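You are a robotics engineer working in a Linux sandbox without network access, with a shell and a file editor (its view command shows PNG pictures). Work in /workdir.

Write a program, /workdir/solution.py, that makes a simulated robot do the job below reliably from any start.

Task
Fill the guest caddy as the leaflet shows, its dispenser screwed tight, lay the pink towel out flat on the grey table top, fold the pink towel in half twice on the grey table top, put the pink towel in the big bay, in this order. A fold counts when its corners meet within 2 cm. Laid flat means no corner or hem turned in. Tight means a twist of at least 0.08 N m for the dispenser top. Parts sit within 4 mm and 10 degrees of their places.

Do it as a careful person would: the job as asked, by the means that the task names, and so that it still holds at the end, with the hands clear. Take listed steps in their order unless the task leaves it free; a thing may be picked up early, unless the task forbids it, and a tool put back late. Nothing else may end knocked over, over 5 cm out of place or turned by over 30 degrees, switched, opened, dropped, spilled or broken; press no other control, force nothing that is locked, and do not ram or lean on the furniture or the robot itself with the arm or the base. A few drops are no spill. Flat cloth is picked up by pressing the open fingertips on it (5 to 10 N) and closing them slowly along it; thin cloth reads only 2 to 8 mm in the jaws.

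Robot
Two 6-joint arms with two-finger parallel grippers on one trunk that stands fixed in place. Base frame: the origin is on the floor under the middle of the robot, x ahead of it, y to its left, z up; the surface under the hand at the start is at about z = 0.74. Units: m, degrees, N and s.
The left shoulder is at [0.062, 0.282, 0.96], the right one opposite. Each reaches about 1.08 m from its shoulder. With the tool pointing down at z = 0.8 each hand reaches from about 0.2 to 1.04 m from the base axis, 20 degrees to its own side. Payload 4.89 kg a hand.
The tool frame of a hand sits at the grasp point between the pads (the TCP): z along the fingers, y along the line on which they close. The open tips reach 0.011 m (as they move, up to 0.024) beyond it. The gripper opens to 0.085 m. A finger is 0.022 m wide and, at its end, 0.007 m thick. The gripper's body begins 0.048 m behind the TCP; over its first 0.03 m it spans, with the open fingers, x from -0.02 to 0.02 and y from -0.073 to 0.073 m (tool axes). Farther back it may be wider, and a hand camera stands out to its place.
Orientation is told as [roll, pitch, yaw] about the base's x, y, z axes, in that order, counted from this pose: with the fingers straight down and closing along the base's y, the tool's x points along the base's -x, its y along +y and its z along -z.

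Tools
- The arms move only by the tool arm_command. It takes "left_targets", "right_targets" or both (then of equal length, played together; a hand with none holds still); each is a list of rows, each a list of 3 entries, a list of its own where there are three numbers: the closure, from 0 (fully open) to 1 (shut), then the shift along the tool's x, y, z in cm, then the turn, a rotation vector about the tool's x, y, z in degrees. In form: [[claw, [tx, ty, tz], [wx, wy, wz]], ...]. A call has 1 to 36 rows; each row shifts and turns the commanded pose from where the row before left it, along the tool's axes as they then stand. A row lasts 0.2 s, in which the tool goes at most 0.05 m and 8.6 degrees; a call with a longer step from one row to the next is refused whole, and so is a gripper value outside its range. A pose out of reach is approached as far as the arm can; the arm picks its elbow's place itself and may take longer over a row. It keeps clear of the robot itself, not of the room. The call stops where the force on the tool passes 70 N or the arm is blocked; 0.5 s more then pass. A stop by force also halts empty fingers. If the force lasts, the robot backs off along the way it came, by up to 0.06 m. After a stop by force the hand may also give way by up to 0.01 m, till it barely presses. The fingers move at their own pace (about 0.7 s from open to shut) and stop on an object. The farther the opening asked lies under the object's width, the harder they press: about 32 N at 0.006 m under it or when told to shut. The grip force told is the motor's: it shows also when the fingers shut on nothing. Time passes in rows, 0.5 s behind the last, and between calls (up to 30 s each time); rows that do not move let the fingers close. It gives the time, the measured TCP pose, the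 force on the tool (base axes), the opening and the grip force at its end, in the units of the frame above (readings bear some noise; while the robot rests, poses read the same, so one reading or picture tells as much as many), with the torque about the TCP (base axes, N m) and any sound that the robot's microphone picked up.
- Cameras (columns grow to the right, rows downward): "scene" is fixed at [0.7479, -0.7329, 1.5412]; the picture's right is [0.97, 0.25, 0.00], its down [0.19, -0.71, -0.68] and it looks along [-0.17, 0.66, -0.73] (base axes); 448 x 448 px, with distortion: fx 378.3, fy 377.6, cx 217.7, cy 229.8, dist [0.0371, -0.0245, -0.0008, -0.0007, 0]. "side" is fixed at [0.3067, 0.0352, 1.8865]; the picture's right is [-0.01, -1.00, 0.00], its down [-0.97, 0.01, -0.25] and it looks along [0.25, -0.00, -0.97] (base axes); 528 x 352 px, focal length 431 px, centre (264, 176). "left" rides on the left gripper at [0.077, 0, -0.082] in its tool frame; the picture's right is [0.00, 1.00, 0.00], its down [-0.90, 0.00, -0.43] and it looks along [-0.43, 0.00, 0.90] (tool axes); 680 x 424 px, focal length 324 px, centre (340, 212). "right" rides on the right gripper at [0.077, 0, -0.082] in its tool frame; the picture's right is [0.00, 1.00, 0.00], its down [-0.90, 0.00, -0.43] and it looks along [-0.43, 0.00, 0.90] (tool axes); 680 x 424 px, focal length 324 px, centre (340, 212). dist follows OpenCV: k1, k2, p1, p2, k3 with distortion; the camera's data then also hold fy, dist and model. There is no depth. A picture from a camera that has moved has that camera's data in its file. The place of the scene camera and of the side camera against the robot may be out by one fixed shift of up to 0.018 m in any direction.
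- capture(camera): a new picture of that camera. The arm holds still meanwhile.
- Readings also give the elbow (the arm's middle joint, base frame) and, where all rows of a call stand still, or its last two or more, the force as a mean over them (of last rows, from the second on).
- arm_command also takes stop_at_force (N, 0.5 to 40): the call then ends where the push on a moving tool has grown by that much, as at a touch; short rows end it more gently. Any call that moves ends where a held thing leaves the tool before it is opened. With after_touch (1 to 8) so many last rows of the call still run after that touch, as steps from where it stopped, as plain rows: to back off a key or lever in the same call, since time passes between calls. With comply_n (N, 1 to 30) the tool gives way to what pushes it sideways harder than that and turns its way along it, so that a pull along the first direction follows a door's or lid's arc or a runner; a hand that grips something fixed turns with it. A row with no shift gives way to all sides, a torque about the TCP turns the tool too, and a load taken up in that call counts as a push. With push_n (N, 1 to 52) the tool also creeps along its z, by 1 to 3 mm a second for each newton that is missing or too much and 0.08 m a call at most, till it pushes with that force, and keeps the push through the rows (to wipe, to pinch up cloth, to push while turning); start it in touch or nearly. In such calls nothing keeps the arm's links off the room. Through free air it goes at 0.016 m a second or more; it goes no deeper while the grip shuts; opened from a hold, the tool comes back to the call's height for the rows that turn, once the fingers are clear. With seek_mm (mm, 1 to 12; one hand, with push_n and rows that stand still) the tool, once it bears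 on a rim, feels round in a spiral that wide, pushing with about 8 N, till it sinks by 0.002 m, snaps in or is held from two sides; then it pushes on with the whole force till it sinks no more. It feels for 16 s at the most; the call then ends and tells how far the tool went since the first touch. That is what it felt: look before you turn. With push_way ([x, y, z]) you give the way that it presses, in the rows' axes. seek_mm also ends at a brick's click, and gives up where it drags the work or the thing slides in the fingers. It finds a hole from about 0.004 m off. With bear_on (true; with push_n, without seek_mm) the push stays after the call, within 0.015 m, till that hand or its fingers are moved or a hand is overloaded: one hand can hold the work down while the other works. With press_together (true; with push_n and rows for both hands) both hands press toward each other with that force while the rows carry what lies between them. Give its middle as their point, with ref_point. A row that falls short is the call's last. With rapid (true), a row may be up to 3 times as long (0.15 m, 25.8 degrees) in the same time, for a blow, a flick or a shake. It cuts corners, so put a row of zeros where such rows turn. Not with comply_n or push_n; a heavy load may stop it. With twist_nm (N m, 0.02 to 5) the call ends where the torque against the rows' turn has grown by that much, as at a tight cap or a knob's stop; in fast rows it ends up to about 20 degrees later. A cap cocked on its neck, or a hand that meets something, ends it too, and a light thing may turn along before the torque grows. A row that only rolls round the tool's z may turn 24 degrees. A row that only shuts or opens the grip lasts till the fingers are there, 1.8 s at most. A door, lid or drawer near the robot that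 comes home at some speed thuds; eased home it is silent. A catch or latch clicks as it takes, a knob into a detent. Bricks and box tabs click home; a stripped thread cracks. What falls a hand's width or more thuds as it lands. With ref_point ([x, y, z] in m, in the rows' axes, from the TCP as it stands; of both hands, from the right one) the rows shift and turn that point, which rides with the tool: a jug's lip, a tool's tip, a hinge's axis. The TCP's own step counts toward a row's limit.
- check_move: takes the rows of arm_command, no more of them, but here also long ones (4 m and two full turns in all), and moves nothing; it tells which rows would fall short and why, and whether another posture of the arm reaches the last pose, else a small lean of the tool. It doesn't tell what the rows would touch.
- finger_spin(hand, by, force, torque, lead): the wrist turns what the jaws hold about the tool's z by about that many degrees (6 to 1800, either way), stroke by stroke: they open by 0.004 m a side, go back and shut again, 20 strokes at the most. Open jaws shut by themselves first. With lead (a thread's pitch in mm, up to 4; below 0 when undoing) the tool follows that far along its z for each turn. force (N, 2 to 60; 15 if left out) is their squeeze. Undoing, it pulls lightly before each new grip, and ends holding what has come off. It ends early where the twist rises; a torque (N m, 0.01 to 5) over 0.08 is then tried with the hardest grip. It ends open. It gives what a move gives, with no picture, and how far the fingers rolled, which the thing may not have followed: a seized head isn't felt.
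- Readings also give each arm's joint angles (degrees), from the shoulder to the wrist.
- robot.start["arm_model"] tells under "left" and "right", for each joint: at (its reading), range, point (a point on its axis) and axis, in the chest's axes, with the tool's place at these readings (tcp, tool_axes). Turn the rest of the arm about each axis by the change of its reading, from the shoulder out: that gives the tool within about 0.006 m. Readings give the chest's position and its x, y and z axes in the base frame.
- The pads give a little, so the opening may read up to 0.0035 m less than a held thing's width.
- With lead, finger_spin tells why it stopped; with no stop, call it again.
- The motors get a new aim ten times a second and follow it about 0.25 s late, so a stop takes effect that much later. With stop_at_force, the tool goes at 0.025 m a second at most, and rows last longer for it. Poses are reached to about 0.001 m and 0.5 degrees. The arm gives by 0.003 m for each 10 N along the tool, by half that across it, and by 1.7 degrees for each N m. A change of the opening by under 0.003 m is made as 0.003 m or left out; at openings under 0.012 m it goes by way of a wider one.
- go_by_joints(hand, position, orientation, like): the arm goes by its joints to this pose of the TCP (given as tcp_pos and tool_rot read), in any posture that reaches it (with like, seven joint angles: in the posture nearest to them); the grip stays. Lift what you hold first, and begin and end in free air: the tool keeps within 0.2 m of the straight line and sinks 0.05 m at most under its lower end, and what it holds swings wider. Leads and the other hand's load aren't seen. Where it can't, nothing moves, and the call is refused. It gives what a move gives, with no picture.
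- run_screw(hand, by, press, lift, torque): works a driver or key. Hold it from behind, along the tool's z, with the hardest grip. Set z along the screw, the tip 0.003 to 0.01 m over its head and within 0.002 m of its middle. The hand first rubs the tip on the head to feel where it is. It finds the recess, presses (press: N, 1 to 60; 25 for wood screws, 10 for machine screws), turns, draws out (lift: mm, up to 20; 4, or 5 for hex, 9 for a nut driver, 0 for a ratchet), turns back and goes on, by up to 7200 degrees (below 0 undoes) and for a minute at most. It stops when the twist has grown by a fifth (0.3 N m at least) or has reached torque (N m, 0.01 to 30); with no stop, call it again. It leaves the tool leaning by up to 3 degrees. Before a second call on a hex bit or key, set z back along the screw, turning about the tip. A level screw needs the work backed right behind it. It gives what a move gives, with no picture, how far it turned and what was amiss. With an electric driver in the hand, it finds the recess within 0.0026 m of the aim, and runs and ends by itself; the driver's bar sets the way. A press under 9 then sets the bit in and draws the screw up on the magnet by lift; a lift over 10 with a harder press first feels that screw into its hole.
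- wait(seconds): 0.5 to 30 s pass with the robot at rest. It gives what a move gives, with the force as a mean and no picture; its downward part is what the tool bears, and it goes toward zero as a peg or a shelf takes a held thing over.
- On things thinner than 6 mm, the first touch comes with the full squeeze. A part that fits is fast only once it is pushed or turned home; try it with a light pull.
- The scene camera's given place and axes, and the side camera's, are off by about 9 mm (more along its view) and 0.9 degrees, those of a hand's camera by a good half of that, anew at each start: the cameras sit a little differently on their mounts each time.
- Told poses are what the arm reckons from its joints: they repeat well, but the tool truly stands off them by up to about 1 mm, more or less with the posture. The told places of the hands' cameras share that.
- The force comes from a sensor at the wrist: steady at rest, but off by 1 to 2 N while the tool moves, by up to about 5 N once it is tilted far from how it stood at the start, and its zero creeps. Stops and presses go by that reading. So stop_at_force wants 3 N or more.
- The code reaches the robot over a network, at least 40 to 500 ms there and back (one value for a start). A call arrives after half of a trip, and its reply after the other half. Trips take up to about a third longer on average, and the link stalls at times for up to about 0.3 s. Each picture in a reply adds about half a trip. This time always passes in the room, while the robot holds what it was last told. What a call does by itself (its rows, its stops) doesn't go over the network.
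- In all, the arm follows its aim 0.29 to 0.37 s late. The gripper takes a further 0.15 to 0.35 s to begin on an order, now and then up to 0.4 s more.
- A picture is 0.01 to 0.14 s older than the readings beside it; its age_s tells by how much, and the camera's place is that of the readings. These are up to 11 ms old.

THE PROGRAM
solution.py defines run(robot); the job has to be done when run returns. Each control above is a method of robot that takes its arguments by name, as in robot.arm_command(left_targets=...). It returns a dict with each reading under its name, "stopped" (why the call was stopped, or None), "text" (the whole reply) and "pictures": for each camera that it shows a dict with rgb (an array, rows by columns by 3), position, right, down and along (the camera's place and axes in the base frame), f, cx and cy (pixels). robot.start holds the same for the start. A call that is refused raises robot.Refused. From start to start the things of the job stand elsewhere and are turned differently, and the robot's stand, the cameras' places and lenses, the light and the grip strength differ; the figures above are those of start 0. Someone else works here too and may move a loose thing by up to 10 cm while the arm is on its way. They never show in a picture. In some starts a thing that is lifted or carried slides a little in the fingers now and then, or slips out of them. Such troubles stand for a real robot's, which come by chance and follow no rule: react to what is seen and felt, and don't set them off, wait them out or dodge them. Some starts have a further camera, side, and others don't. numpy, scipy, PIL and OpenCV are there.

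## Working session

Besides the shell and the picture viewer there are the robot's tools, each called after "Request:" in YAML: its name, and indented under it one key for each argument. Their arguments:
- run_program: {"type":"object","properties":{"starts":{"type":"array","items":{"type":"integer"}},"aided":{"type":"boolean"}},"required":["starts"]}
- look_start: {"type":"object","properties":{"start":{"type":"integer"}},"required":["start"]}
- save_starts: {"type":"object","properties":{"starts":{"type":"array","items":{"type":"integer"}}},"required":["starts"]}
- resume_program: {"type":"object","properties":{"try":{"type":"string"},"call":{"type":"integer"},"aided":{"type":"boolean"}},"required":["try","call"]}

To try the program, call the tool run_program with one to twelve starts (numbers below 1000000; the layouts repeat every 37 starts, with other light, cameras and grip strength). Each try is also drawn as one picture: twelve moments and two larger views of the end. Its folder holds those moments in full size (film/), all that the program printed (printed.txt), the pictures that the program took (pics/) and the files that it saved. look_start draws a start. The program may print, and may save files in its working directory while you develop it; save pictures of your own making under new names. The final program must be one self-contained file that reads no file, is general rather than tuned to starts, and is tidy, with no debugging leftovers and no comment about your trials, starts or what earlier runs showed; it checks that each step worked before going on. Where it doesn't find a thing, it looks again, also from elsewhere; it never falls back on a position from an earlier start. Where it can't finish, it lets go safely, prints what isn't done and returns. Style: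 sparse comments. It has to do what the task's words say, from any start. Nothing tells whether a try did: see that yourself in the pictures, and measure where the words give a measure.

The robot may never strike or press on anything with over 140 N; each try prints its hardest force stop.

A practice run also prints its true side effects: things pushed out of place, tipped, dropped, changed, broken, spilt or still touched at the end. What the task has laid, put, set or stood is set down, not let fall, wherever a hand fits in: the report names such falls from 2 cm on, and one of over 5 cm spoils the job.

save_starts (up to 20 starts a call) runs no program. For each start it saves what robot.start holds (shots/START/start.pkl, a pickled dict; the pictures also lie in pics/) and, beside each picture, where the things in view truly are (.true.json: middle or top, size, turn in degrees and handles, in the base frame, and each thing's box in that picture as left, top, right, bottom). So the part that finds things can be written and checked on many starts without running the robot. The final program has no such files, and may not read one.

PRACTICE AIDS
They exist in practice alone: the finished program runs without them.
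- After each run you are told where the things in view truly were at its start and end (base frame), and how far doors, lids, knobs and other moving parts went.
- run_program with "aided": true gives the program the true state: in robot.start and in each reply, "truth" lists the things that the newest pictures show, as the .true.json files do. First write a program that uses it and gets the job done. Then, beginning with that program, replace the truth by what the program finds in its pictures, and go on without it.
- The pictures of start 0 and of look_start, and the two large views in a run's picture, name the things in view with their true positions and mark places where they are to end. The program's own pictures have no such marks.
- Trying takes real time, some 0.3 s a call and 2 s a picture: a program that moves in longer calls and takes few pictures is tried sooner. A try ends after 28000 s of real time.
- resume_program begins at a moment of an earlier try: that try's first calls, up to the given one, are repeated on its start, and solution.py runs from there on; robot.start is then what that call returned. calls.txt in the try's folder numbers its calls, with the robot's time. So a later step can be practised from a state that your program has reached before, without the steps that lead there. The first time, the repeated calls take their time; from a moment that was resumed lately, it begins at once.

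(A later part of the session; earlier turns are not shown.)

```bash
cd /workdir; cat tools/tq3.py; python tools/tq3.py 027 17 54 91 128 165 202 16 53 90 33 70 107 | cut -c1-260
```

```text
import sys; sys.path.insert(0,'/workdir/tools')
from tq import *
for s in sys.argv[2:]:
    L=open(f'/workdir/runs/{sys.argv[1]}_start{s}/log.txt').read()
    S=[a for a in stages(sys.argv[1],s) if 'after' in a]
    print(s.ljust(4),re.findall(r'/(t\d+/r\d+) \S+/(t\d+/r\d+)',L)[:3],'recess',re.findall(r'recess (\S+)',L),'thin',L.count('not in the jaws'))
    if not S: continue
    fl,nl,nr,fr=order(S[0]['before']); L1,L2,L3,L4=nl,nr,fr,fl
    a=S[0]; H,P,A=a['peek'][0],a['peek'][-1],a['after']
    print('     f1 hang %3d %3d laid %3d %3d rel (%d,%d) (%d,%d) bottom moved %d %d'%(H[fr,2]-H[fl,2],H[nr,2]-H[nl,2],(P[fl]-P[fr])[1],(P[nl]-P[nr])[1],*(A[fl]-A[fr])[:2],*(A[nl]-A[nr])[:2],(A-P)[fr,1],(A-P)[nr,1]))
    for a in S[1:]:
        H,A=a['peek'][0],a['after']
        if A[L2,1]>S[0]['after'][L2,1]+60: A=A[:,[1,0,2]]*(-1,1,1)
        D=np.linalg.norm((A[:,None]-A[None])[...,:2],axis=2)
        print('       gaps',str(a['carry'][0:2]).ljust(13),'hang',' '.join('%3d'%(H[L2,2]-H[i,2]) for i in (L1,L3,L4)),' res',' '.join('(%3d,%3d)'%tuple((A[i]-A[L2])[:2]) for i in (L1,L3,L4)),'sum %3d'%(A[L2,0]+A[L3,0]-A[L1,0]-A[L4,0]),'adj %2d max %d'%(max(D[L1,L2],D[L2,L3],D[L3,L4],D[L4,L1]),D.max()))
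17   [('t0/r60', 't0/r60'), ('t0/r68', 't0/r68'), ('t22/r0', 't22/r0')] recess ['0.022', '0.032'] thin 0
     f1 hang  -8  -5 laid   4   7 rel (2,5) (1,6) bottom moved -8 -4
       gaps [8.0, 8.8]    hang  -1  -5 -27  res (-16,  7) (  3, -4) (-11,  8) sum  30 adj 18 max 21
       gaps [13.2, 12.0]  hang -14  -1 -22  res (-26, 12) (  3, -4) (-13,  7) sum  42 adj 28 max 33
       gaps [17.2, 12.8]  hang -18  -3 -26  res (-24, 16) (  2, -8) (-11,  1) sum  37 adj 28 max 35
54   [('t0/r60', 't0/r60'), ('t0/r68', 't0/r68'), ('t0/r68', 't0/r68')] recess ['0.007'] thin 2
     f1 hang -13  -3 laid  -5   5 rel (4,-5) (3,5) bottom moved 0 0
       gaps [8.9, 7.9]    hang  18  -7 -63  res (  6, -6) (  2,-10) (-48,  6) sum  44 adj 55 max 55
       gaps [16.8, 10.1]  hang  12  -5 -64  res (  4,  0) (  3,-18) (-53,  5) sum  52 adj 60 max 60
91   [] recess [] thin 0
128  [('t0/r45', 't0/r45'), ('t0/r68', 't0/r68'), ('t22/r0', 't22/r0')] recess ['0.018', '0.011'] thin 0
     f1 hang  -2   0 laid  11   6 rel (-4,11) (-7,7) bottom moved 0 0
       gaps [9.7, 9.7]    hang   0  -3 -46  res ( -8,  9) (  6, -5) (-34, 13) sum  48 adj 43 max 43
       gaps [13.6, 10.8]  hang   1   0 -30  res ( -5,  7) (  3,-13) (-22,  1) sum  30 adj 28 max 28
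       gaps [10.8, 12.0]  hang  35  -4 -37  res ( 32, -8) (  5,-24) (-18,-14) sum  -9 adj 50 max 50
165  [('t0/r60', 't0/r60'), ('t0/r60', 't0/r60'), ('t22/r0', 't22/r0')] recess ['0.023', '0.015'] thin 0
     f1 hang  -8  -3 laid   8   7 rel (1,8) (1,7) bottom moved -6 -5
       gaps [8.7, 8.1]    hang   0   0 -22  res (-16,  8) (  6, -4) ( -7,  8) sum  29 adj 17 max 25
       gaps [12.0, 11.5]  hang   8  -3 -22  res ( -6, 10) (  1, -4) (-12, 11) sum  19 adj 19 max 19
       gaps [13.7, 12.0]  hang   7  -4 -26  res ( -4,  5) (  1, -4) (-12,  4) sum  17 adj 15 max 15
202  [('t0/r60', 't0/r60'), ('t0/r60', 't0/r60')] recess [] thin 1
     f1 hang -13  -1 laid   4   7 rel (2,4) (0,7) bottom moved 0 0
16   [('t0/r60', 't0/r60'), ('t0/r68', 't0/r68'), ('t22/r0', 't22/r0')] recess ['0.020', '0.014'] thin 0
     f1 hang  -1  -3 laid   8   5 rel (-3,8) (-4,4) bottom moved -1 -10
       gaps [9.1, 8.0]    hang   1  -2 -27  res (-11,  4) (  5, -5) (-14,  6) sum  30 adj 21 max 21
       gaps [12.2, 13.3]  hang   4  -4 -26  res ( -7,  2) (  3, -2) (-16,  6) sum  26 adj 20 max 20
       gaps [9.5, 14.8]   hang  17 -13 -38  res ( 22,-14) ( -2,  2) (-20,  8) sum  -4 adj 47 max 47
53   [('t0/r60', 't0/r60'), ('t0/r68', 't0/r68')] recess [] thin 0
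     f1 hang  -5  -4 laid   6   3 rel (2,7) (0,3) bottom moved 0 0
       gaps [7.4, 8.2]    hang -21 -41 -65  res (-31, 17) (-36, 13) (-52, 15) sum  47 adj 38 max 54
90   [('t0/r45', 't0/r45'), ('t0/r68', 't0/r68'), ('t22/r0', 't22/r0')] recess ['0.022', '0.008'] thin 0
     f1 hang  -2  -4 laid  12   6 rel (-3,11) (-5,6) bottom moved -6 -10
       gaps [8.8, 9.2]    hang   0  -3 -26  res (-12,  6) (  5, -7) (-12,  5) sum  29 adj 20 max 21
       gaps [10.5, 9.5]   hang  14   1 -22  res ( -1, -1) (  5,-10) (-12,  0) sum  18 adj 19 max 19
       gaps [15.3, 11.9]  hang   6  -1 -22  res ( -1,  6) (  8,-11) ( -6, -7) sum  15 adj 14 max 19
33   [('t0/r45', 't0/r45'), ('t0/r68', 't0/r68'), ('t22/r0', 't22/r0')] recess ['0.019', '0.022'] thin 0
     f1 hang  -2 -10 laid  11   3 rel (-7,11) (-9,3) bottom moved 0 0
       gaps [8.9, 7.9]    hang   0  -5 -31  res (-10,  5) (  6, -6) (-18,  7) sum  34 adj 27 max 27
       gaps [11.3, 9.1]   hang  28  -4 -30  res ( 20,-12) (  2, -6) (-18,  4) sum   0 adj 41 max 41
       gaps [13.2, 14.9]  hang  42  -6 -36  res ( 38,-27) (  2, -5) (-18,  4) sum -18 adj 64 max 64
70   [('t0/r60', 't0/r60'), ('t0/r60', 't0/r60'), ('t22/r0', 't22/r0')] recess ['0.021', '0.008'] thin 0
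     f1 hang  -6  -3 laid   6   5 rel (-3,6) (-6,5) bottom moved -6 -7
       gaps [8.4, 9.2]    hang  -4  -7 -40  res (-13,  8) (  4,  1) (-25, 13) sum  42 adj 31 max 31
       gaps [12.8, 14.4]  hang   9  -5 -37  res (  0,  2) ( -7,  5) (-29, 16) sum  22 adj 32 max 33
       gaps [11.2, 17.2]  hang  10 -21 -61  res (  8, -7) (-18,  9) (-43, 18) sum  17 adj 56 max 56
107  [('t0/r60', 't0/r60'), ('t0/r60', 't0/r60'), ('t22/r0', 't22/r0')] recess ['0.018', '0.004'] thin 0
     f1 hang  -4  -2 laid   5   8 rel (2,6) (-1,8) bottom moved 0 0
       gaps [8.2, 9.0]    hang  -1 -31 -45  res (-13, 10) (-23, 13) (-27, 14) sum  17 adj 26 max 30
       gaps [13.3, 9.0]   hang  20 -30 -36  res ( 12, -2) (-23, 13) (-22, 13) sum -13 adj 37 max 38
       gaps [11.3, 14.8]  hang  39 -31 -36  res ( 36,-14) (-26, 16) (-26, 15) sum -36 adj 68 max 68
```

```bash
cd /workdir; for r in 025 026; do python tools/tq3.py $r 17 54 91 128 165 202 16 53 90 33 70 107 | cut -c1-260; done
```

```text
17   [('t0/r0', 't0/r0'), ('t0/r45', 't0/r45'), ('t22/r0', 't22/r0')] recess [] thin 0
     f1 hang   1   0 laid  11  11 rel (-3,11) (-5,11) bottom moved -6 -4
       gaps [9.2, 8.4]    hang -11   0 -14  res (-22, 12) (  1,  2) (-14, 11) sum  37 adj 25 max 25
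       gaps [12.0, 10.1]  hang -13  -3 -27  res (-18, 15) (  3, -4) ( -9,  4) sum  30 adj 23 max 28
54   [('t0/r24', 't0/r40'), ('t0/r55', 't0/r33'), ('t22/r0', 't22/r0')] recess [] thin 0
     f1 hang   0   0 laid  10   7 rel (-4,11) (-5,8) bottom moved 0 0
       gaps [7.7, 7.9]    hang  -9   3 -17  res (-22, 13) (  3,  2) (-17, 14) sum  42 adj 25 max 27
       gaps [9.1, 10.3]   hang  10   0 -28  res (  0,  2) (  4, -1) (-12,  9) sum  16 adj 18 max 18
91   [('t0/r0', 't0/r0'), ('t0/r45', 't0/r45'), ('t22/r0', 't22/r0')] recess [] thin 0
     f1 hang   0   1 laid   8   9 rel (2,8) (-2,8) bottom moved -7 -4
       gaps [8.3, 8.3]    hang  -7   4  -7  res (-25, 10) (  7,  0) (  4,  7) sum  28 adj 29 max 33
       gaps [8.9, 9.9]    hang  -8  -1 -15  res (-19, 10) (  3, -3) (  1,  2) sum  21 adj 21 max 25
128  [('t0/r40', 't0/r40'), ('t0/r45', 't0/r45')] recess [] thin 0
     f1 hang   1   1 laid  11   9 rel (-5,12) (-8,9) bottom moved 0 0
165  [('t0/r0', 't0/r0'), ('t0/r55', 't0/r33'), ('t22/r0', 't22/r0')] recess [] thin 0
     f1 hang  -4  -3 laid   4  12 rel (-3,5) (-3,3) bottom moved -5 -11
       gaps [7.6, 8.1]    hang -12   3 -13  res (-25,  6) (  5,  2) ( -7,  5) sum  37 adj 25 max 30
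       gaps [13.2, 8.7]   hang  -5  -4 -28  res (-13,  1) (  1,  3) ( -9,  2) sum  23 adj 13 max 14
202  [('t0/r24', 't0/r40'), ('t0/r45', 't0/r45'), ('t22/r0', 't22/r0')] recess [] thin 0
     f1 hang   2   1 laid  13   8 rel (-5,14) (-8,7) bottom moved 0 1
       gaps [7.6, 8.4]    hang -12   2 -18  res (-22, 11) (  6,  4) ( -3, 12) sum  31 adj 24 max 28
       gaps [10.0, 12.0]  hang  -1  -1 -23  res ( -5, 15) (  3,  3) ( -9,  9) sum  17 adj 15 max 15
16   [('t0/r0', 't0/r0'), ('t0/r45', 't0/r45'), ('t22/r0', 't22/r0')] recess [] thin 0
     f1 hang   0   0 laid  15  10 rel (-3,16) (-4,10) bottom moved -6 -5
       gaps [9.1, 8.4]    hang -10   1 -21  res (-19, 11) (  1,  2) (-16, 17) sum  36 adj 22 max 23
       gaps [9.5, 12.5]   hang  14  -3 -26  res (  3,  5) (  4, -4) ( -8,  6) sum   9 adj 15 max 15
53   [] recess [] thin 0
90   [('t0/r0', 't0/r0'), ('t0/r45', 't0/r45'), ('t22/r0', 't22/r0')] recess [] thin 0
     f1 hang  -2   4 laid   8   9 rel (-3,8) (-5,9) bottom moved -2 -4
       gaps [8.8, 8.5]    hang  -8   4  -6  res (-26, 11) (  6,  2) (  2,  5) sum  30 adj 28 max 33
       gaps [9.9, 10.5]   hang  -5   2 -18  res (-14, 11) (  6,  2) ( -5,  5) sum  25 adj 17 max 21
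33   [('t0/r40', 't0/r40'), ('t0/r45', 't0/r45'), ('t22/r0', 't22/r0')] recess [] thin 0
     f1 hang  -1   0 laid  10   8 rel (-3,11) (-2,7) bottom moved 0 1
       gaps [9.1, 7.9]    hang -11   1  -9  res (-28,  9) (  4, -2) (-13,  8) sum  45 adj 29 max 33
       gaps [9.6, 10.8]   hang  -6 -12 -31  res ( -9,  3) (  0, -1) (-11,  9) sum  20 adj 14 max 14
70   [('t0/r0', 't0/r0'), ('t0/r55', 't0/r33'), ('t22/r0', 't22/r0')] recess [] thin 0
     f1 hang  -1  -1 laid  13   7 rel (1,13) (0,7) bottom moved -5 -8
       gaps [7.6, 9.2]    hang -14   0 -12  res (-35, 13) (  8, -4) ( -1,  7) sum  44 adj 37 max 46
       gaps [12.0, 11.2]  hang  -8  -1 -25  res (-19, 12) (  4, -2) (-10,  6) sum  33 adj 22 max 26
107  [('t0/r40', 't0/r40'), ('t0/r45', 't0/r45'), ('t22/r0', 't22/r0')] recess [] thin 0
     f1 hang  -1   0 laid   5  15 rel (1,5) (3,15) bottom moved 0 0
       gaps [7.4, 7.4]    hang -12  -3 -14  res (-29, 16) (  4,  4) (  2, 12) sum  31 adj 33 max 35
       gaps [9.0, 9.7]    hang -10  -2 -25  res (-20, 13) (  4, -1) (-10,  7) sum  34 adj 23 max 27
17   [] recess [] thin 0
     f1 hang  -1   1 laid   9  15 rel (1,10) (0,14) bottom moved -23 -22
       gaps [9.7, 8.0]    hang -12   3  -7  res (-32, 17) (  5,  3) ( -3, 11) sum  40 adj 36 max 39
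       gaps [10.7, 11.1]  hang  -5  -3 -14  res (-12, 18) (  2,  6) ( -3, 13) sum  17 adj 21 max 21
       gaps [9.7, 10.7]   hang  -6 -17 -36  res (-13, 19) ( -8, 12) (-21, 25) sum  26 adj 23 max 32
       gaps [9.2, 10.7]   hang  -2 -18 -38  res ( -7, 19) (-10, 13) (-24, 21) sum  21 adj 20 max 31
54   [] recess [] thin 0
     f1 hang   0   3 laid  14  10 rel (-5,14) (-7,9) bottom moved -23 -22
       gaps [4.3, 7.9]    hang -30   0 -27  res ( 18, 74) ( 95,-29) ( 40, 61) sum  37 adj 105 max 128
       gaps [6.5, 10.1]   hang -70   3 -70  res (-31,113) ( 67,-31) ( -7,104) sum 105 adj 153 max 174
       gaps [9.1, 11.3]   hang -59   8 -71  res (-53,128) ( 32,-16) (-47,126) sum 132 adj 162 max 167
       gaps [7.7, 7.7]    hang -95   0 -105  res (-90,143) (  3,-43) (-95,132) sum 188 adj 200 max 207
91   [] recess [] thin 0
128  [] recess [] thin 0
     f1 hang   0   1 laid  16  10 rel (-4,15) (-7,10) bottom moved -22 -23
       gaps [6.0, 8.7]    hang -24   2 -27  res (-35, 24) (  8,  1) (-16, 22) sum  59 adj 42 max 48
       gaps [13.6, 12.4]  hang -16  -1 -31  res (-23, 18) (  2,  3) (-20, 20) sum  45 adj 29 max 29
       gaps [12.4, 10.8]  hang -22   1 -21  res (-29, 20) (  7, -5) ( -9,  7) sum  45 adj 35 max 43
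       gaps [9.7, 12.0]   hang  10  -5 -27  res (  0,  6) (  3,-11) (-12, -1) sum  15 adj 18 max 18
165  [] recess [] thin 0
     f1 hang   0  -2 laid  18  12 rel (3,18) (0,12) bottom moved -23 -23
       gaps [8.7, 6.7]    hang  -8  -4 -14  res (-20, 15) (  4,  0) ( -3, 12) sum  27 adj 25 max 28
       gaps [8.4, 9.2]    hang  -4  -6 -27  res (-12, 13) (  9, -3) ( -6, 16) sum  27 adj 24 max 26
       gaps [11.2, 10.9]  hang  -4  -3 -21  res (-12, 18) (  3,  0) (-11, 21) sum  26 adj 25 max 25
       gaps [8.7, 13.2]   hang  12  -9 -26  res (  3,  8) (  0,  6) ( -9, 22) sum   6 adj 18 max 23
202  [] recess [] thin 0
     f1 hang   2   1 laid  17  11 rel (-5,16) (-8,12) bottom moved -6 -6
       gaps [6.4, 8.0]    hang -24   2 -23  res ( 15, 79) (103,-20) ( 31, 66) sum  57 adj 112 max 132
       gaps [6.4, 13.2]   hang -57   7 -63  res (  9,112) ( 84, -1) ( 15,105) sum  60 adj 126 max 135
       gaps [6.8, 6.0]    hang -75  -1 -87  res (-35,156) ( 50,-26) (-30,155) sum 115 adj 197 max 200
       gaps [7.6, 10.4]   hang -57   7 -54  res (-98,198) (  5, -9) (-48,196) sum 151 adj 220 max 231
16   [] recess [] thin 0
     f1 hang   2   0 laid  13   7 rel (-3,12) (-5,7) bottom moved -22 -19
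       gaps [8.7, 8.4]    hang  -9   3 -16  res (-25, 10) (  5,  2) (-15, 15) sum  45 adj 26 max 31
       gaps [9.1, 10.6]   hang   1  -5 -27  res ( -8,  7) (  2,  5) (-13, 17) sum  23 adj 19 max 21
       gaps [13.3, 12.9]  hang  -6   0 -21  res (-15, 16) (  5,  3) (-10, 15) sum  30 adj 21 max 23
       gaps [9.1, 9.9]    hang   9  -3 -24  res ( -3,  4) (  2, -2) (-10,  8) sum  15 adj 15 max 15
53   [] recess [] thin 0
     f1 hang   0  -2 laid  14   9 rel (1,12) (-3,9) bottom moved -22 -23
       gaps [9.4, 8.6]    hang -10  -3 -21  res (-25, 13) (  2, -2) (-16, 11) sum  43 adj 28 max 30
       gaps [9.7, 10.1]   hang  -8  -2 -26  res (-21, 12) (  4, -5) (-12,  8) sum  37 adj 24 max 30
       gaps [10.1, 12.1]  hang -16  -4 -25  res (-20, 13) (  2, -4) (-14,  6) sum  36 adj 23 max 27
       gaps [9.0, 8.6]    hang   8  -7 -30  res (  0,  5) (  5, -6) (-10,  3) sum  15 adj 17 max 17
90   [] recess [] thin 0
     f1 hang   0   1 laid  15   5 rel (-5,15) (-8,6) bottom moved -6 -5
       gaps [9.2, 8.5]    hang  -7   1 -17  res (-19,  8) (  3, -1) ( -8,  8) sum  30 adj 20 max 23
       gaps [15.6, 9.9]   hang -13  -4 -22  res (-24, 15) (  4,  0) ( -9, 10) sum  37 adj 28 max 31
       gaps [9.2, 9.9]    hang   3  -1 -22  res ( -2,  4) (  5, -5) (-10,  6) sum  17 adj 18 max 18
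       gaps [9.2, 8.8]    hang  10  -5 -29  res ( -1,  3) (  4,-12) (-10, -4) sum  15 adj 16 max 16
33   [] recess [] thin 0
     f1 hang  -2  -2 laid   9   9 rel (1,8) (1,9) bottom moved -26 1
       gaps [4.8, 7.7]    hang -27  -2 -33  res ( 59,122) (133, 52) ( 62,119) sum  12 adj 142 max 142
70   [] recess [] thin 0
     f1 hang   1   1 laid  11   8 rel (-5,10) (-8,7) bottom moved -22 -22
       gaps [10.0, 8.8]   hang  -6   5 -10  res (-20, 12) (  5,  2) ( -9, 11) sum  34 adj 23 max 26
       gaps [12.8, 11.2]  hang   8   0 -23  res ( -4,  4) (  5,  0) (-11,  9) sum  20 adj 18 max 18
       gaps [17.2, 12.8]  hang  22  -2 -24  res ( 12, -3) (  3,  2) (-14, 14) sum   5 adj 31 max 31
       gaps [12.4, 14.9]  hang  41  -8 -34  res ( 32,-12) (  1,  2) (-13, 11) sum -18 adj 50 max 50
107  [] recess [] thin 0
     f1 hang  -1  -1 laid   7   9 rel (0,7) (0,8) bottom moved -9 -5
       gaps [9.4, 8.2]    hang  -9   2 -14  res (-23,  7) (  6,  1) ( -6,  8) sum  35 adj 24 max 29
       gaps [9.7, 10.5]   hang -11  -2 -22  res (-19, 11) (  3, -3) (-12,  4) sum  34 adj 21 max 26
       gaps [9.4, 8.6]    hang   7  -3 -25  res ( -9,  2) (  7,-10) (-10, -2) sum  26 adj 18 max 20
       gaps [10.5, 11.3]  hang  18  -5 -27  res ( 16,  3) (  5, -9) (-10, -5) sum  -1 adj 27 max 27
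```

```bash
cd /workdir; ls -la old; for r in 013 020 021 022 023; do echo "=== $r"; grep -n "def \|\"\"\"" runs/${r}_start17/solution.py | sed -n '/def spread/,$p' | cut -c1-200; done
```

```text
total 56
drwxr-xr-x 14 agent agent 4096 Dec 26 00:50 .
drwxr-xr-x 11 agent agent 4096 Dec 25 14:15 ..
drwxr-xr-x  2 agent agent 4096 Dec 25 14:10 src_1
drwxr-xr-x  2 agent agent 4096 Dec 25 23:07 src_10
drwxr-xr-x  2 agent agent 4096 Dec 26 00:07 src_11
drwxr-xr-x  2 agent agent 4096 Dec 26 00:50 src_12
drwxr-xr-x  2 agent agent 4096 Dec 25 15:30 src_2
drwxr-xr-x  2 agent agent 4096 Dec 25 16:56 src_3
drwxr-xr-x  2 agent agent 4096 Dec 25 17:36 src_4
drwxr-xr-x  2 agent agent 4096 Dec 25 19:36 src_5
drwxr-xr-x  2 agent agent 4096 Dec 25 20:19 src_6
drwxr-xr-x  2 agent agent 4096 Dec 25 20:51 src_7
drwxr-xr-x  2 agent agent 4096 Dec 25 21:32 src_8
drwxr-xr-x  2 agent agent 4096 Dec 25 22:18 src_9
=== 013
1573:    def spread(self):
1594:    def drop(self):
1595:        """Set down whatever part of the towel is still held."""
1603:    def fold_over(self, grips, shifts, opening, tilt, thick):
1604:        """Pinch an edge and carry it over by these shifts; grips as for pinch."""
1618:    def fold(self, flat):
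1639:    def stow(self, packet):
1670:def run(robot):
1676:def run(robot):
1688:def variant(k):
=== 020
1643:    def spread(self):
1644:        """Work on the towel till it lies flat; returns its outline."""
1662:    """Folding the towel and putting it away."""
1664:    def fold_over(self, spans, layers, tug, P):
1665:        """Pinch an edge and lay it on the opposite one; spans are {hand: (corner, corner opposite, offset from them)}."""
1674:        def arc(*angles):
1689:    def fold(self, flat):
1697:    def fold_again(self, strip):
1702:    def stow(self, packet):
1703:        """Lift the packet by its back and lay it lengthwise into the bay."""
1726:def run(robot):
1731:def run(robot):
1744:def variant(k):
=== 021
1660:    def spread(self):
1661:        """Work on the towel till it lies flat; returns its outline."""
1677:    def long_hem(self, flat):
1678:        """Pinches across a long hem of the flat towel, and the way in which they are to take it; or None."""
1691:    """Folding the towel and putting it away."""
1693:    def double(self, marks, way, length, spans, P):
1694:        """Hang the cloth from its held edge, lay the lower half out from the marks and bring the held edge back onto the other.
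1697:        """
1703:        def stations(*path):
1706:        def arc(*angles):
1730:    def fold(self, flat):
1739:    def fold_again(self, strip):
1747:    def stow(self, packet):
1748:        """Lift the packet by its back and lay it lengthwise into the bay."""
1769:def run(robot):
1774:def run(robot):
1787:def variant(k):
=== 022
1682:    def spread(self):
1683:        """Work on the towel till it lies flat; returns its outline."""
1699:    def long_hem(self, flat):
1700:        """Pinches across a long hem of the flat towel, and the way in which they are to take it; or None."""
1713:    """Folding the towel and putting it away."""
1715:    def double(self, marks, way, length, spans, P):
1716:        """Hang the cloth from its held edge, lay the lower half out from the marks and bring the held edge back onto the other.
1719:        """
1725:        def stations(*path):
1728:        def arc(*angles):
1752:    def lay_back(self, feet, way, hang, P):
1753:        """Lay down cloth that hangs from its fold: the hems touch at the feet and trail this way."""
1760:    def halve(self, bites, feet, way, length, P):
1761:        """Pinch the cloth on its middle line, lift it till both halves hang, and lay them down together."""
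1769:    def fold(self, flat):
1782:    def fold_again(self, strip):
1793:    def fold_drape(self, flat):
1802:    def fold_again_drape(self, strip):
1810:    def stow(self, packet):
1811:        """Lift the packet by its back and lay it lengthwise into the bay."""
1832:def run(robot):
1837:def run(robot):
1850:def variant(k):
=== 023
1695:    def spread(self):
1696:        """Work on the towel till it lies flat; returns its outline."""
1714:    """Folding the towel and putting it away, with both hands on a fold."""
1716:    def pair(self, ends, way, offset, opening, layers, stations):
1717:        """Pinches for the hands at two places, in which the arms manage the stations (middle, way) together."""
1749:    def shift(self, ends, way, offset, opening, layers, lifting, laying):
1750:        """Pinch the cloth at both ends of a line and take that line through stations (middle, way) that end on a surface."""
1760:    def halve(self, outline, foot, way, length, layers, P):
1761:        """Lift the cloth by its middle line and lay both halves down together, their hems trailing this way."""
1774:    def stow(self, packet, level):
1775:        """Lift the packet by its back, turn it, and draw it over the caddy's wall into the bay."""
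1789:    def finish(self):
1800:def run(robot):
1805:def run(robot):
1818:def variant(k):
```

```bash
cd /workdir; sed -n 1662,1760p runs/020_start17/solution.py | cut -c1-220; cat tools/tq.py; for s in 17 54 128 165 16 90; do echo "-- $s"; grep -E "pinch|  T |FAILED" runs/020_start$s/log.txt | tail -14 | cut -c1-170; done
```

```text
    """Folding the towel and putting it away."""

    def fold_over(self, spans, layers, tug, P):
        """Pinch an edge and lay it on the opposite one; spans are {hand: (corner, corner opposite, offset from them)}."""
        ways = {h: unit(b.tip - a.tip) for h, (a, b, _) in spans.items()}
        bites = {h: Bite(a, ways[h], ways[h], offset + P['edge'] * ways[h], P['open'], layers, 0, True) for h, (a, _, offset) in spans.items()}
        self.take(bites)
        peek(self)  #D
        low = TABLE + 0.003 * layers
        starts = {h: at(self.tips(h) - tug * ways[h], low) for h in spans}
        edges = {h: b.tip + offset - tug * ways[h] for h, (_, b, offset) in spans.items()}

        def arc(*angles):
            ends = {h: at(edges[h] - (b.offset @ ways[h] + b.opening + P['short']) * ways[h], low + P['high']) for h, b in bites.items()}
            height = P['arch'] * np.mean([norm(ends[h] - starts[h]) for h in spans])
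            return [{h: (p + (ends[h] - p) * t + height * math.sin(a) * UP, ways[h] - UP * math.tan(math.radians(P['lean'] * t))) for h, p in starts.items()}
                    for a in np.radians(angles) for t in [(1 - math.cos(a)) / 2]]

        self.carry({h: (self.tips(h) + 0.008 * UP, ways[h]) for h in spans}, *arc(8, 25, 45, 70, 90), step=0.015)
        for h in spans:
            off = Outline(self.look(h), low).beyond(edges[h], ways[h])
            edges[h] = edges[h] + (off or 0) * ways[h]
            towel_truth('mid'); log('off', off, edges[h])  #D
        self.carry(*arc(120, 150, 180), step=0.015)
        for h in spans: self.look(h); towel_truth('end'); log('tips', self.tips(h))  #D
        self.release(ways, P['free'], P['sweep'])

    def fold(self, flat):
        far_left, near_left, near_right, far_right = flat.four()
        inset = unit(near_left.tip - near_right.tip) * 0.018
        tug = max(0.01, max(far_left.tip[0], far_right.tip[0]) + 0.088 - self.far)
        log('tug', tug)  #D
        self.fold_over({self.left: (near_left, far_left, -inset), self.right: (near_right, far_right, inset)}, 1, tug, V['f1'])
        return self.outline(self.right, flat.middle + (0.08 - tug) * AWAY, 0.4, CLOTH + 0.003)

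    def fold_again(self, strip):
        left, _, _, right = strip.four()
        self.fold_over({self.right: (right, left, np.cross(UP, unit(left.tip - right.tip)) * V['near'])}, 2, 0.012, V['f2'])
        return self.outline(self.left, strip.middle + (0.03, 0.1, 0), 0.3, CLOTH + 0.006)

    def stow(self, packet):
        """Lift the packet by its back and lay it lengthwise into the bay."""
        hand, room, (pose, half), P = self.left, self.room, packet.box(), V['f3']
        corner, way = packet.four()[2], pose.R[:, 1]
        bite = Bite(corner, way, way, pose(0, P['edge'] - half[1], 0) - corner.tip, P['open'], 4, P['tilt'], True)
        self.take({hand: bite})
        peek(self)  #D
        start, end, turned = self.tips(hand), pose(0, half[1], 0), -room.caddy.R[:, 0]
        hang = (end - start) @ way
        high, foot = TABLE + hang + 0.065, room.caddy(-half[1], BAY_Y, FLOOR)
        self.carry(*[{hand: (at(start + d * hang * way, TABLE + 0.01 + z * hang), way)} for d, z in ((0.03, 0.2), (0.25, 0.6), (0.7, 0.95))],
                   {hand: (at(end - 0.02 * way, high), way)}, step=0.02)
        self.carry({hand: (at(foot - 0.02 * turned, high), turned)}, step=0.03)
        peek(self)  #D
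        self.carry(*[{hand: (foot - turned * d + z * UP, turned)} for d, z in
                     ((0.02, hang + 0.025), (0.035, hang), (0.45 * hang, 0.72 * hang), (0.8 * hang, 0.36 * hang), (hang, 0.012))], step=0.015)
        self.release({hand: -turned}, 0.04)
        self.outline(hand, room.caddy(0.07, BAY_Y - 0.03, 0), 0.36, CLOTH + 0.012)


class Whole(Filling, Folding):
    pass


def run(robot):
    job = Whole(robot)
    job.fill()

STARTS = {0.4156: 17, 0.6687: 54, 0.6346: 91, 0.6242: 128, 0.6366: 165, 0.6336: 202, 0.6166: 16, 0.6458: 53, 0.4121: 90, 0.5361: 33, 0.5704: 70, 0.543: 107}
def run(robot):
    job = Whole(robot)
    s = STARTS.get(round(robot.start['right_tcp_pos'][0], 4), 16); k = list(STARTS.values()).index(s)
    variant(k)
    log(s, V)
    job.survey()
    job.room.cloth[:] = 0
    try:
        job.ease_caddy()
        job.make_room()
        job.stow(job.fold_again(job.fold(job.spread())))
    except Failed as e:
        log('END', e)
def variant(k):
    long = [(0.02, 0.003), (0.05, 0.01), (0.06, 0.06)]
    V.update(limit=230, open0=(0.042, 0.048)[k % 2], edge0=(0, 0.005)[k // 2 % 2], tilt0=3,
             open=(0.042, 0.05)[k // 2 % 2], edge=(0, 0.006, 0.003)[k % 3], tilt=(3, 0, 1)[k % 3], anchor=k // 6,
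             low=(0.006, 0.022)[k % 2], brush=(0.5, 0.3)[k % 2], free=(0.03, 0.04)[k // 4 % 2], near=(0.055, 0.065)[k % 2],
             f1=dict(edge=0.008, open=(0.04, 0.048)[k % 2], tug=0.01, short=0.01, arch=0.42, high=0.012, lean=30, free=0.026, sweep=long),
             f2=dict(edge=0.01, open=(0.052, 0.06)[k // 2 % 2], tug=0.012, short=-0.006, arch=0.38, high=0.016, lean=(0, 22)[k % 2], free=0.034,
                     sweep=[[(0.01, 0.006), (0.025, 0.025), (0.025, 0.07)], [(0.02, 0.006), (0.04, 0.02), (0.045, 0.07)]][k // 4 % 2]),
             f3=dict(open=0.055, edge=0, tilt=6))
import sys,re,numpy as np
# per-stage analysis of folds
def stages(run,s):
    L=open(f'/workdir/runs/{run}_start{s}/log.txt').read().split('\n')
    k=[i for i,l in enumerate(L) if 'FLAT' in l]
    if not k: return []
    out=[]; T=None; cur=None
    for l in L[k[0]-1:]:
        m=re.search(r'  (T\w*) (\[\[.*?\]\])',l)
        if m:
            X=np.array(eval(m[2]))*1000; X[:,2]-=740
            if m[1]=='T':
                T=X
                if cur is not None and len(cur['peek'])>=2 and 'after' not in cur: cur['after']=X
            elif cur is not None: cur['peek'].append(X)
        if ' pair ' in l: cur=dict(before=T,at={},peek=[],gap={},carry=[]); out.append(cur)
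        m=re.search(r'  at (\w) (\S+)',l)
        if m and cur is not None: cur['at'][m[1]]=np.array(eval(m[2]))
        m=re.search(r'pinch \S+ \S+ (\w) .*gap (\S+)',l)
        if m and cur is not None: cur['gap'][m[1]]=float(m[2])
        m=re.search(r'carry (\w) .*gap (\S+)',l)
        if m and cur is not None: cur['carry'].append(float(m[2]))
    return out
def order(T):
    c=T.mean(0); return [max(range(4),key=lambda i:(T[i]-c)[:2]@d) for d in ((1,1),(-1,1),(-1,-1),(1,-1))]
if __name__=='__main__':
  for s in sys.argv[2:]:
    S=stages(sys.argv[1],s)
    if not S or 'after' not in S[0]: continue
    a=S[0]; fl,nl,nr,fr=order(a['before']); T=a['before']; txt=[]
    for name,(p,q) in (('far',(fl,fr)),('near',(nl,nr))):
        mid=(T[p]+T[q])/2; d=(T[p]-T[q])[:2]; n=np.linalg.norm(d)
        at=min(a['at'].items(),key=lambda x:np.linalg.norm((x[1]-mid)[:2])) if a['at'] else ('?',mid)
        H=a['peek'][0]; A=a['after']
        txt.append('%s len %d %s off %5.1f hang %3d res (%3d,%3d)'%(name,n,at[0],(at[1]-mid)[:2]@d/n,H[q,2]-H[p,2],*(A[p]-A[q])[:2]))
    print(s.ljust(4),' | '.join(txt))
-- 17
 222   T [[0.645,-0.086,0.747],[0.506,0.009,0.748],[0.56,-0.179,0.743],[0.394,-0.37,0.743]] 0.570 0.776 sides [0.168,0.196,0.253,0.379]
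 240 pinch 42 0 3 l off [-0.4 -0.5 -5.9] yaw -92 F [-1.1,-1.0,7.4] gap 5.7 
 250   T [[0.504,0.109,1.012],[0.458,0.062,0.772],[0.48,-0.177,0.743],[0.65,-0.028,0.743]] 0.300 1.025 sides [0.249,0.242,0.226,0.335]
 267   T [[0.505,0.106,1.008],[0.417,0.08,0.778],[0.475,-0.168,0.743],[0.628,-0.023,0.743]] 0.320 1.021 sides [0.248,0.257,0.211,0.319]
 278 pinch 42 0 3 r off [ 0.5 -0.2 -4.5] yaw -7 F [-0.1,-0.1,7.4] gap 0.0 
 284   T [[0.505,0.106,1.008],[0.414,0.081,0.779],[0.474,-0.17,0.743],[0.626,-0.018,0.743]] 0.320 1.021 sides [0.248,0.261,0.215,0.317]
 295 pinch 49 3 3 r off [ 0.4  0.5 -2.8] yaw -7 F [0.1,-0.8,7.6] gap 0.0 
 301   T [[0.505,0.106,1.008],[0.413,0.083,0.78],[0.471,-0.168,0.743],[0.624,-0.017,0.743]] 0.320 1.021 sides [0.247,0.26,0.215,0.315]
 314 pinch 56 6 3 r off [ 0.4 -0.2 -1.6] yaw -7 F [0.3,-0.5,7.7] gap 0.0 
 320   T [[0.505,0.106,1.008],[0.411,0.082,0.779],[0.469,-0.17,0.743],[0.621,-0.019,0.743]] 0.320 1.021 sides [0.249,0.261,0.214,0.315]
 334 pinch 63 9 3 r off [0.6 0.7 0.1] yaw -7 F [0.4,0.1,8.0] gap 0.0 
 339   T [[0.505,0.106,1.008],[0.41,0.082,0.78],[0.466,-0.169,0.743],[0.62,-0.019,0.743]] 0.310 1.021 sides [0.248,0.26,0.215,0.315]
 339 FAILED the cloth could not be pinched
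 353   T [[0.504,-0.032,0.777],[0.45,-0.016,0.743],[0.465,-0.17,0.743],[0.62,-0.019,0.743]] 0.260 0.801 sides [0.066,0.155,0.216,0.122]
-- 54
  78   T [[0.553,-0.195,0.743],[0.525,-0.138,0.752],[0.512,0.109,1.013],[0.489,0.123,0.774]] 0.400 1.023 sides [0.064,0.36,0.241,0.326]
  88 pinch 42 6 0 r off [ 1.2 -0.6 -4.7] yaw 18 F [-0.6,0.5,8.0] gap 0.0 
  93   T [[0.551,-0.187,0.743],[0.525,-0.126,0.752],[0.512,0.109,1.013],[0.487,0.122,0.774]] 0.400 1.023 sides [0.067,0.351,0.241,0.317]
 109 pinch 49 9 0 r off [ 0.2  0.6 -2.4] yaw 18 F [-0.5,2.0,7.4] gap 5.5 
 128   T [[0.412,-0.431,0.761],[0.56,-0.304,0.752],[0.367,0.022,0.743],[0.6,-0.123,0.746]] 0.590 0.781 sides [0.195,0.379,0.274,0.361]
 144 pinch 42 6 0 l off [-0.1 -0.1 -4.4] yaw -80 F [-1.4,-0.8,7.1] gap 6.5 
 161   T [[0.651,-0.366,0.743],[0.381,-0.372,0.743],[0.376,0.041,0.743],[0.647,0.038,0.745]] 1.000 0.750 sides [0.27,0.413,0.271,0.404]
 172 pinch 48 9 0 l off [23.7 -0.4 -3.1] yaw 89 F [-2.8,-0.5,7.3] gap 4.1 
 172 pinch 48 8 0 r off [24.3  0.1 -3.5] yaw -90 F [-2.1,0.4,7.4] gap 5.5 
 187   T [[0.651,-0.367,0.743],[0.555,-0.37,0.756],[0.576,0.035,0.776],[0.647,0.038,0.745]] 0.540 0.776 sides [0.097,0.406,0.078,0.405]
 196 pinch 52 10 0 r off [ 1.5 25.  -1.7] yaw 0 F [0.0,-3.0,10.6] gap 8.4 
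 212   T [[0.656,-0.011,0.777],[0.558,0.012,0.786],[0.631,0.018,0.749],[0.642,0.025,0.747]] 0.260 0.802 sides [0.101,0.082,0.013,0.049]
 222 pinch 55 1 6 l off [ 1.2 27.7 -3.1] yaw -3 F [-0.6,-3.8,9.2] gap 10.1 
 242   T [[0.399,0.245,0.749],[0.405,0.186,0.749],[0.408,0.228,0.753],[0.431,0.233,0.749]] 0.260 0.793 sides [0.059,0.042,0.024,0.034]
-- 128
 214 pinch 50 0 3 l off [ 0.3 -1.7 -4.1] yaw -14 F [0.1,-1.5,7.5] gap 7.6 
 234   T [[0.536,-0.118,0.744],[0.381,0.03,0.743],[0.607,-0.29,0.744],[0.408,-0.425,0.761]] 0.590 0.783 sides [0.214,0.392,0.241,0.333]
 236   T [[0.536,-0.118,0.744],[0.381,0.03,0.743],[0.607,-0.29,0.744],[0.408,-0.425,0.761]] 0.590 0.783 sides [0.214,0.392,0.241,0.333]
 252 pinch 50 0 3 l off [ 0.9 -1.5 -3.4] yaw 23 F [0.4,-2.7,7.7] gap 7.6 
 260   T [[0.528,-0.104,0.745],[0.39,0.008,0.744],[0.607,-0.29,0.744],[0.4,-0.436,0.754]] 0.610 0.769 sides [0.178,0.369,0.254,0.356]
 272 pinch 50 0 3 r off [-0.7  0.7 -4.2] yaw 83 F [-2.4,1.1,8.3] gap 4.4 
 290   T [[0.365,0.046,0.743],[0.636,0.041,0.743],[0.639,-0.36,0.743],[0.369,-0.368,0.743]] 0.980 0.751 sides [0.271,0.401,0.27,0.414]
 301 pinch 48 9 0 l off [24.4 -0.8 -3.6] yaw 88 F [-2.8,0.0,7.4] gap 6.0 
 301 pinch 48 8 0 r off [23.9  0.8 -3.8] yaw -89 F [-2.4,0.1,7.0] gap 6.0 
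 316   T [[0.554,0.043,0.768],[0.635,0.041,0.743],[0.638,-0.362,0.743],[0.559,-0.365,0.776]] 0.540 0.776 sides [0.085,0.403,0.086,0.408]
 326 pinch 60 10 0 r off [ 0.8 29.3 -0.5] yaw 1 F [-0.1,-3.5,9.6] gap 9.2 
 342   T [[0.542,0.033,0.757],[0.628,0.034,0.743],[0.612,0.001,0.76],[0.553,-0.033,0.785]] 0.290 0.812 sides [0.087,0.04,0.073,0.073]
 353 pinch 55 -13 6 l off [ 0.7 26.7 -0.2] yaw -1 F [-0.8,-3.7,10.1] gap 13.1 
 374   T [[0.379,0.17,0.76],[0.429,0.219,0.749],[0.418,0.207,0.766],[0.378,0.133,0.749]] 0.250 0.808 sides [0.071,0.024,0.086,0.039]
-- 165
 196   T [[0.601,-0.294,0.743],[0.407,-0.437,0.761],[0.529,-0.123,0.743],[0.395,0.031,0.743]] 0.590 0.788 sides [0.242,0.337,0.204,0.385]
 213 pinch 42 6 0 l off [ 1.4 -1.  -4.8] yaw -5 F [-0.1,-1.2,7.2] gap 5.9 
 222   T [[0.601,-0.295,0.743],[0.388,-0.445,0.757],[0.527,-0.118,0.743],[0.394,0.012,0.742]] 0.600 0.773 sides [0.261,0.356,0.186,0.37]
 239 pinch 42 6 0 r off [ 0.2  0.1 -4.7] yaw 84 F [-0.4,0.8,7.1] gap 0.0 
 247   T [[0.613,-0.298,0.743],[0.393,-0.447,0.758],[0.528,-0.117,0.743],[0.395,0.012,0.742]] 0.630 0.772 sides [0.266,0.357,0.185,0.379]
 264 pinch 49 9 0 r off [ 0.1  0.6 -3.7] yaw 84 F [-1.7,0.7,7.6] gap 5.9 
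 283   T [[0.648,-0.371,0.743],[0.381,-0.392,0.743],[0.361,0.017,0.747],[0.627,0.034,0.743]] 1.000 0.751 sides [0.268,0.41,0.267,0.406]
 295 pinch 40 8 0 l off [19.6  0.8 -4.8] yaw 94 F [-2.4,-0.3,7.7] gap 5.9 
 295 pinch 40 9 0 r off [19.1  1.9 -4.4] yaw -86 F [-1.9,0.4,6.7] gap 3.9 
 313   T [[0.678,-0.361,0.743],[0.574,-0.384,0.761],[0.564,0.024,0.776],[0.618,0.034,0.743]] 0.520 0.776 sides [0.108,0.408,0.064,0.4]
 323 pinch 52 10 0 r off [-2.4 24.3 -4. ] yaw 9 F [-0.1,-3.3,10.4] gap 8.4 
 342   T [[0.613,0.001,0.751],[0.488,0.073,0.753],[0.544,0.035,0.754],[0.608,0.049,0.743]] 0.250 0.805 sides [0.144,0.068,0.066,0.049]
 352 pinch 55 0 6 l off [-3.1 26.7 -0.3] yaw 7 F [-0.5,-3.2,9.5] gap 11.5 
 376   T [[0.417,0.246,0.749],[0.374,0.2,0.763],[0.478,0.211,0.784],[0.44,0.248,0.769]] 0.290 0.795 sides [0.065,0.107,0.055,0.031]
-- 16
 135 pinch 50 0 3 r off [-20.   12.9   1.5] yaw 58 F [2.7,-2.5,6.7] gap 8.0 
 161   T [[0.416,-0.384,0.743],[0.495,-0.317,0.748],[0.558,0.038,0.743],[0.368,0.026,0.743]] 0.710 0.780 sides [0.104,0.361,0.19,0.413]
 173 pinch 50 0 3 l off [ 18.4 -16.8  -4. ] yaw 46 F [-1.4,0.9,7.2] gap 5.7 
 173 pinch 50 0 3 r off [15.  20.2 -3.2] yaw -36 F [0.1,-2.2,6.1] gap 0.0 
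 179   T [[0.421,-0.378,0.743],[0.496,-0.318,0.748],[0.558,0.038,0.743],[0.403,-0.008,0.743]] 0.690 0.780 sides [0.096,0.361,0.162,0.37]
 189 pinch 57 3 3 r off [17.  22.2 -2. ] yaw -36 F [0.1,-2.2,6.4] gap 3.4 
 208   T [[0.331,-0.368,0.743],[0.605,-0.365,0.743],[0.606,0.039,0.752],[0.335,0.038,0.743]] 0.990 0.752 sides [0.274,0.404,0.271,0.406]
 219 pinch 40 8 0 l off [20.3 -0.5 -4.6] yaw 90 F [-1.0,0.1,7.4] gap 4.6 
 219 pinch 40 8 0 r off [20.3 -0.6 -4.7] yaw -91 F [-0.7,-0.7,6.7] gap 4.2 
 236   T [[0.592,-0.353,0.749],[0.592,-0.359,0.743],[0.555,0.047,0.749],[0.554,0.041,0.753]] 0.520 0.760 sides [0.008,0.408,0.007,0.396]
 246 pinch 60 10 0 r off [-1.6 28.9 -1.7] yaw 5 F [1.6,-3.1,11.0] gap 8.7 
 264   T [[0.561,0.003,0.775],[0.566,-0.038,0.767],[0.556,0.039,0.747],[0.555,0.034,0.752]] 0.240 0.792 sides [0.042,0.08,0.007,0.039]
 274 pinch 55 -5 6 l off [-2.1 27.2 -5. ] yaw 5 F [0.8,-3.2,11.0] gap 13.7 
 295   T [[0.355,0.21,0.749],[0.358,0.216,0.752],[0.389,0.209,0.75],[0.402,0.222,0.752]] 0.220 0.795 sides [0.007,0.032,0.018,0.049]
-- 90
 159   T [[0.473,-0.117,0.743],[0.505,0.051,0.743],[0.448,0.138,0.979],[0.535,0.066,0.769]] 0.270 1.021 sides [0.171,0.258,0.238,0.195]
 169 pinch 49 6 1 r off [-7.1 22.5 -3.1] yaw 19 F [1.1,-1.3,6.8] gap 4.1 
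 189   T [[0.336,-0.388,0.753],[0.477,-0.239,0.743],[0.366,0.071,0.743],[0.555,-0.093,0.751]] 0.630 0.776 sides [0.205,0.329,0.25,0.367]
 191   T [[0.336,-0.388,0.753],[0.477,-0.239,0.743],[0.366,0.071,0.743],[0.555,-0.093,0.751]] 0.630 0.776 sides [0.205,0.329,0.25,0.367]
 200 pinch 42 3 1 l off [  1.4 -21.4   4.3] yaw 2 F [1.2,0.5,-0.4] gap 0.0 
 206   T [[0.336,-0.388,0.753],[0.477,-0.239,0.743],[0.355,0.071,0.743],[0.555,-0.093,0.751]] 0.630 0.776 sides [0.205,0.333,0.259,0.367]
 215 pinch 49 6 1 l off [  1.6 -24.4  -3.7] yaw 2 F [0.6,1.0,4.0] gap 0.0 
 221   T [[0.336,-0.388,0.753],[0.478,-0.239,0.743],[0.354,0.071,0.743],[0.555,-0.092,0.751]] 0.630 0.776 sides [0.206,0.334,0.259,0.368]
 230 pinch 56 9 1 l off [  1.3 -27.3  -2.1] yaw 2 F [0.5,0.6,1.4] gap 0.0 
 236   T [[0.336,-0.388,0.753],[0.478,-0.238,0.743],[0.353,0.071,0.743],[0.555,-0.09,0.751]] 0.630 0.777 sides [0.207,0.333,0.258,0.37]
 246 pinch 63 12 1 l off [  1.2 -31.2  -0.8] yaw 2 F [0.9,1.5,6.1] gap 0.0 
 252   T [[0.337,-0.388,0.753],[0.478,-0.239,0.743],[0.346,0.071,0.743],[0.555,-0.09,0.751]] 0.640 0.777 sides [0.205,0.337,0.264,0.369]
 252 FAILED the cloth could not be pinched
 264   T [[0.518,-0.286,0.743],[0.479,-0.238,0.743],[0.346,0.071,0.743],[0.555,-0.09,0.751]] 0.580 0.769 sides [0.062,0.336,0.264,0.2]
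```

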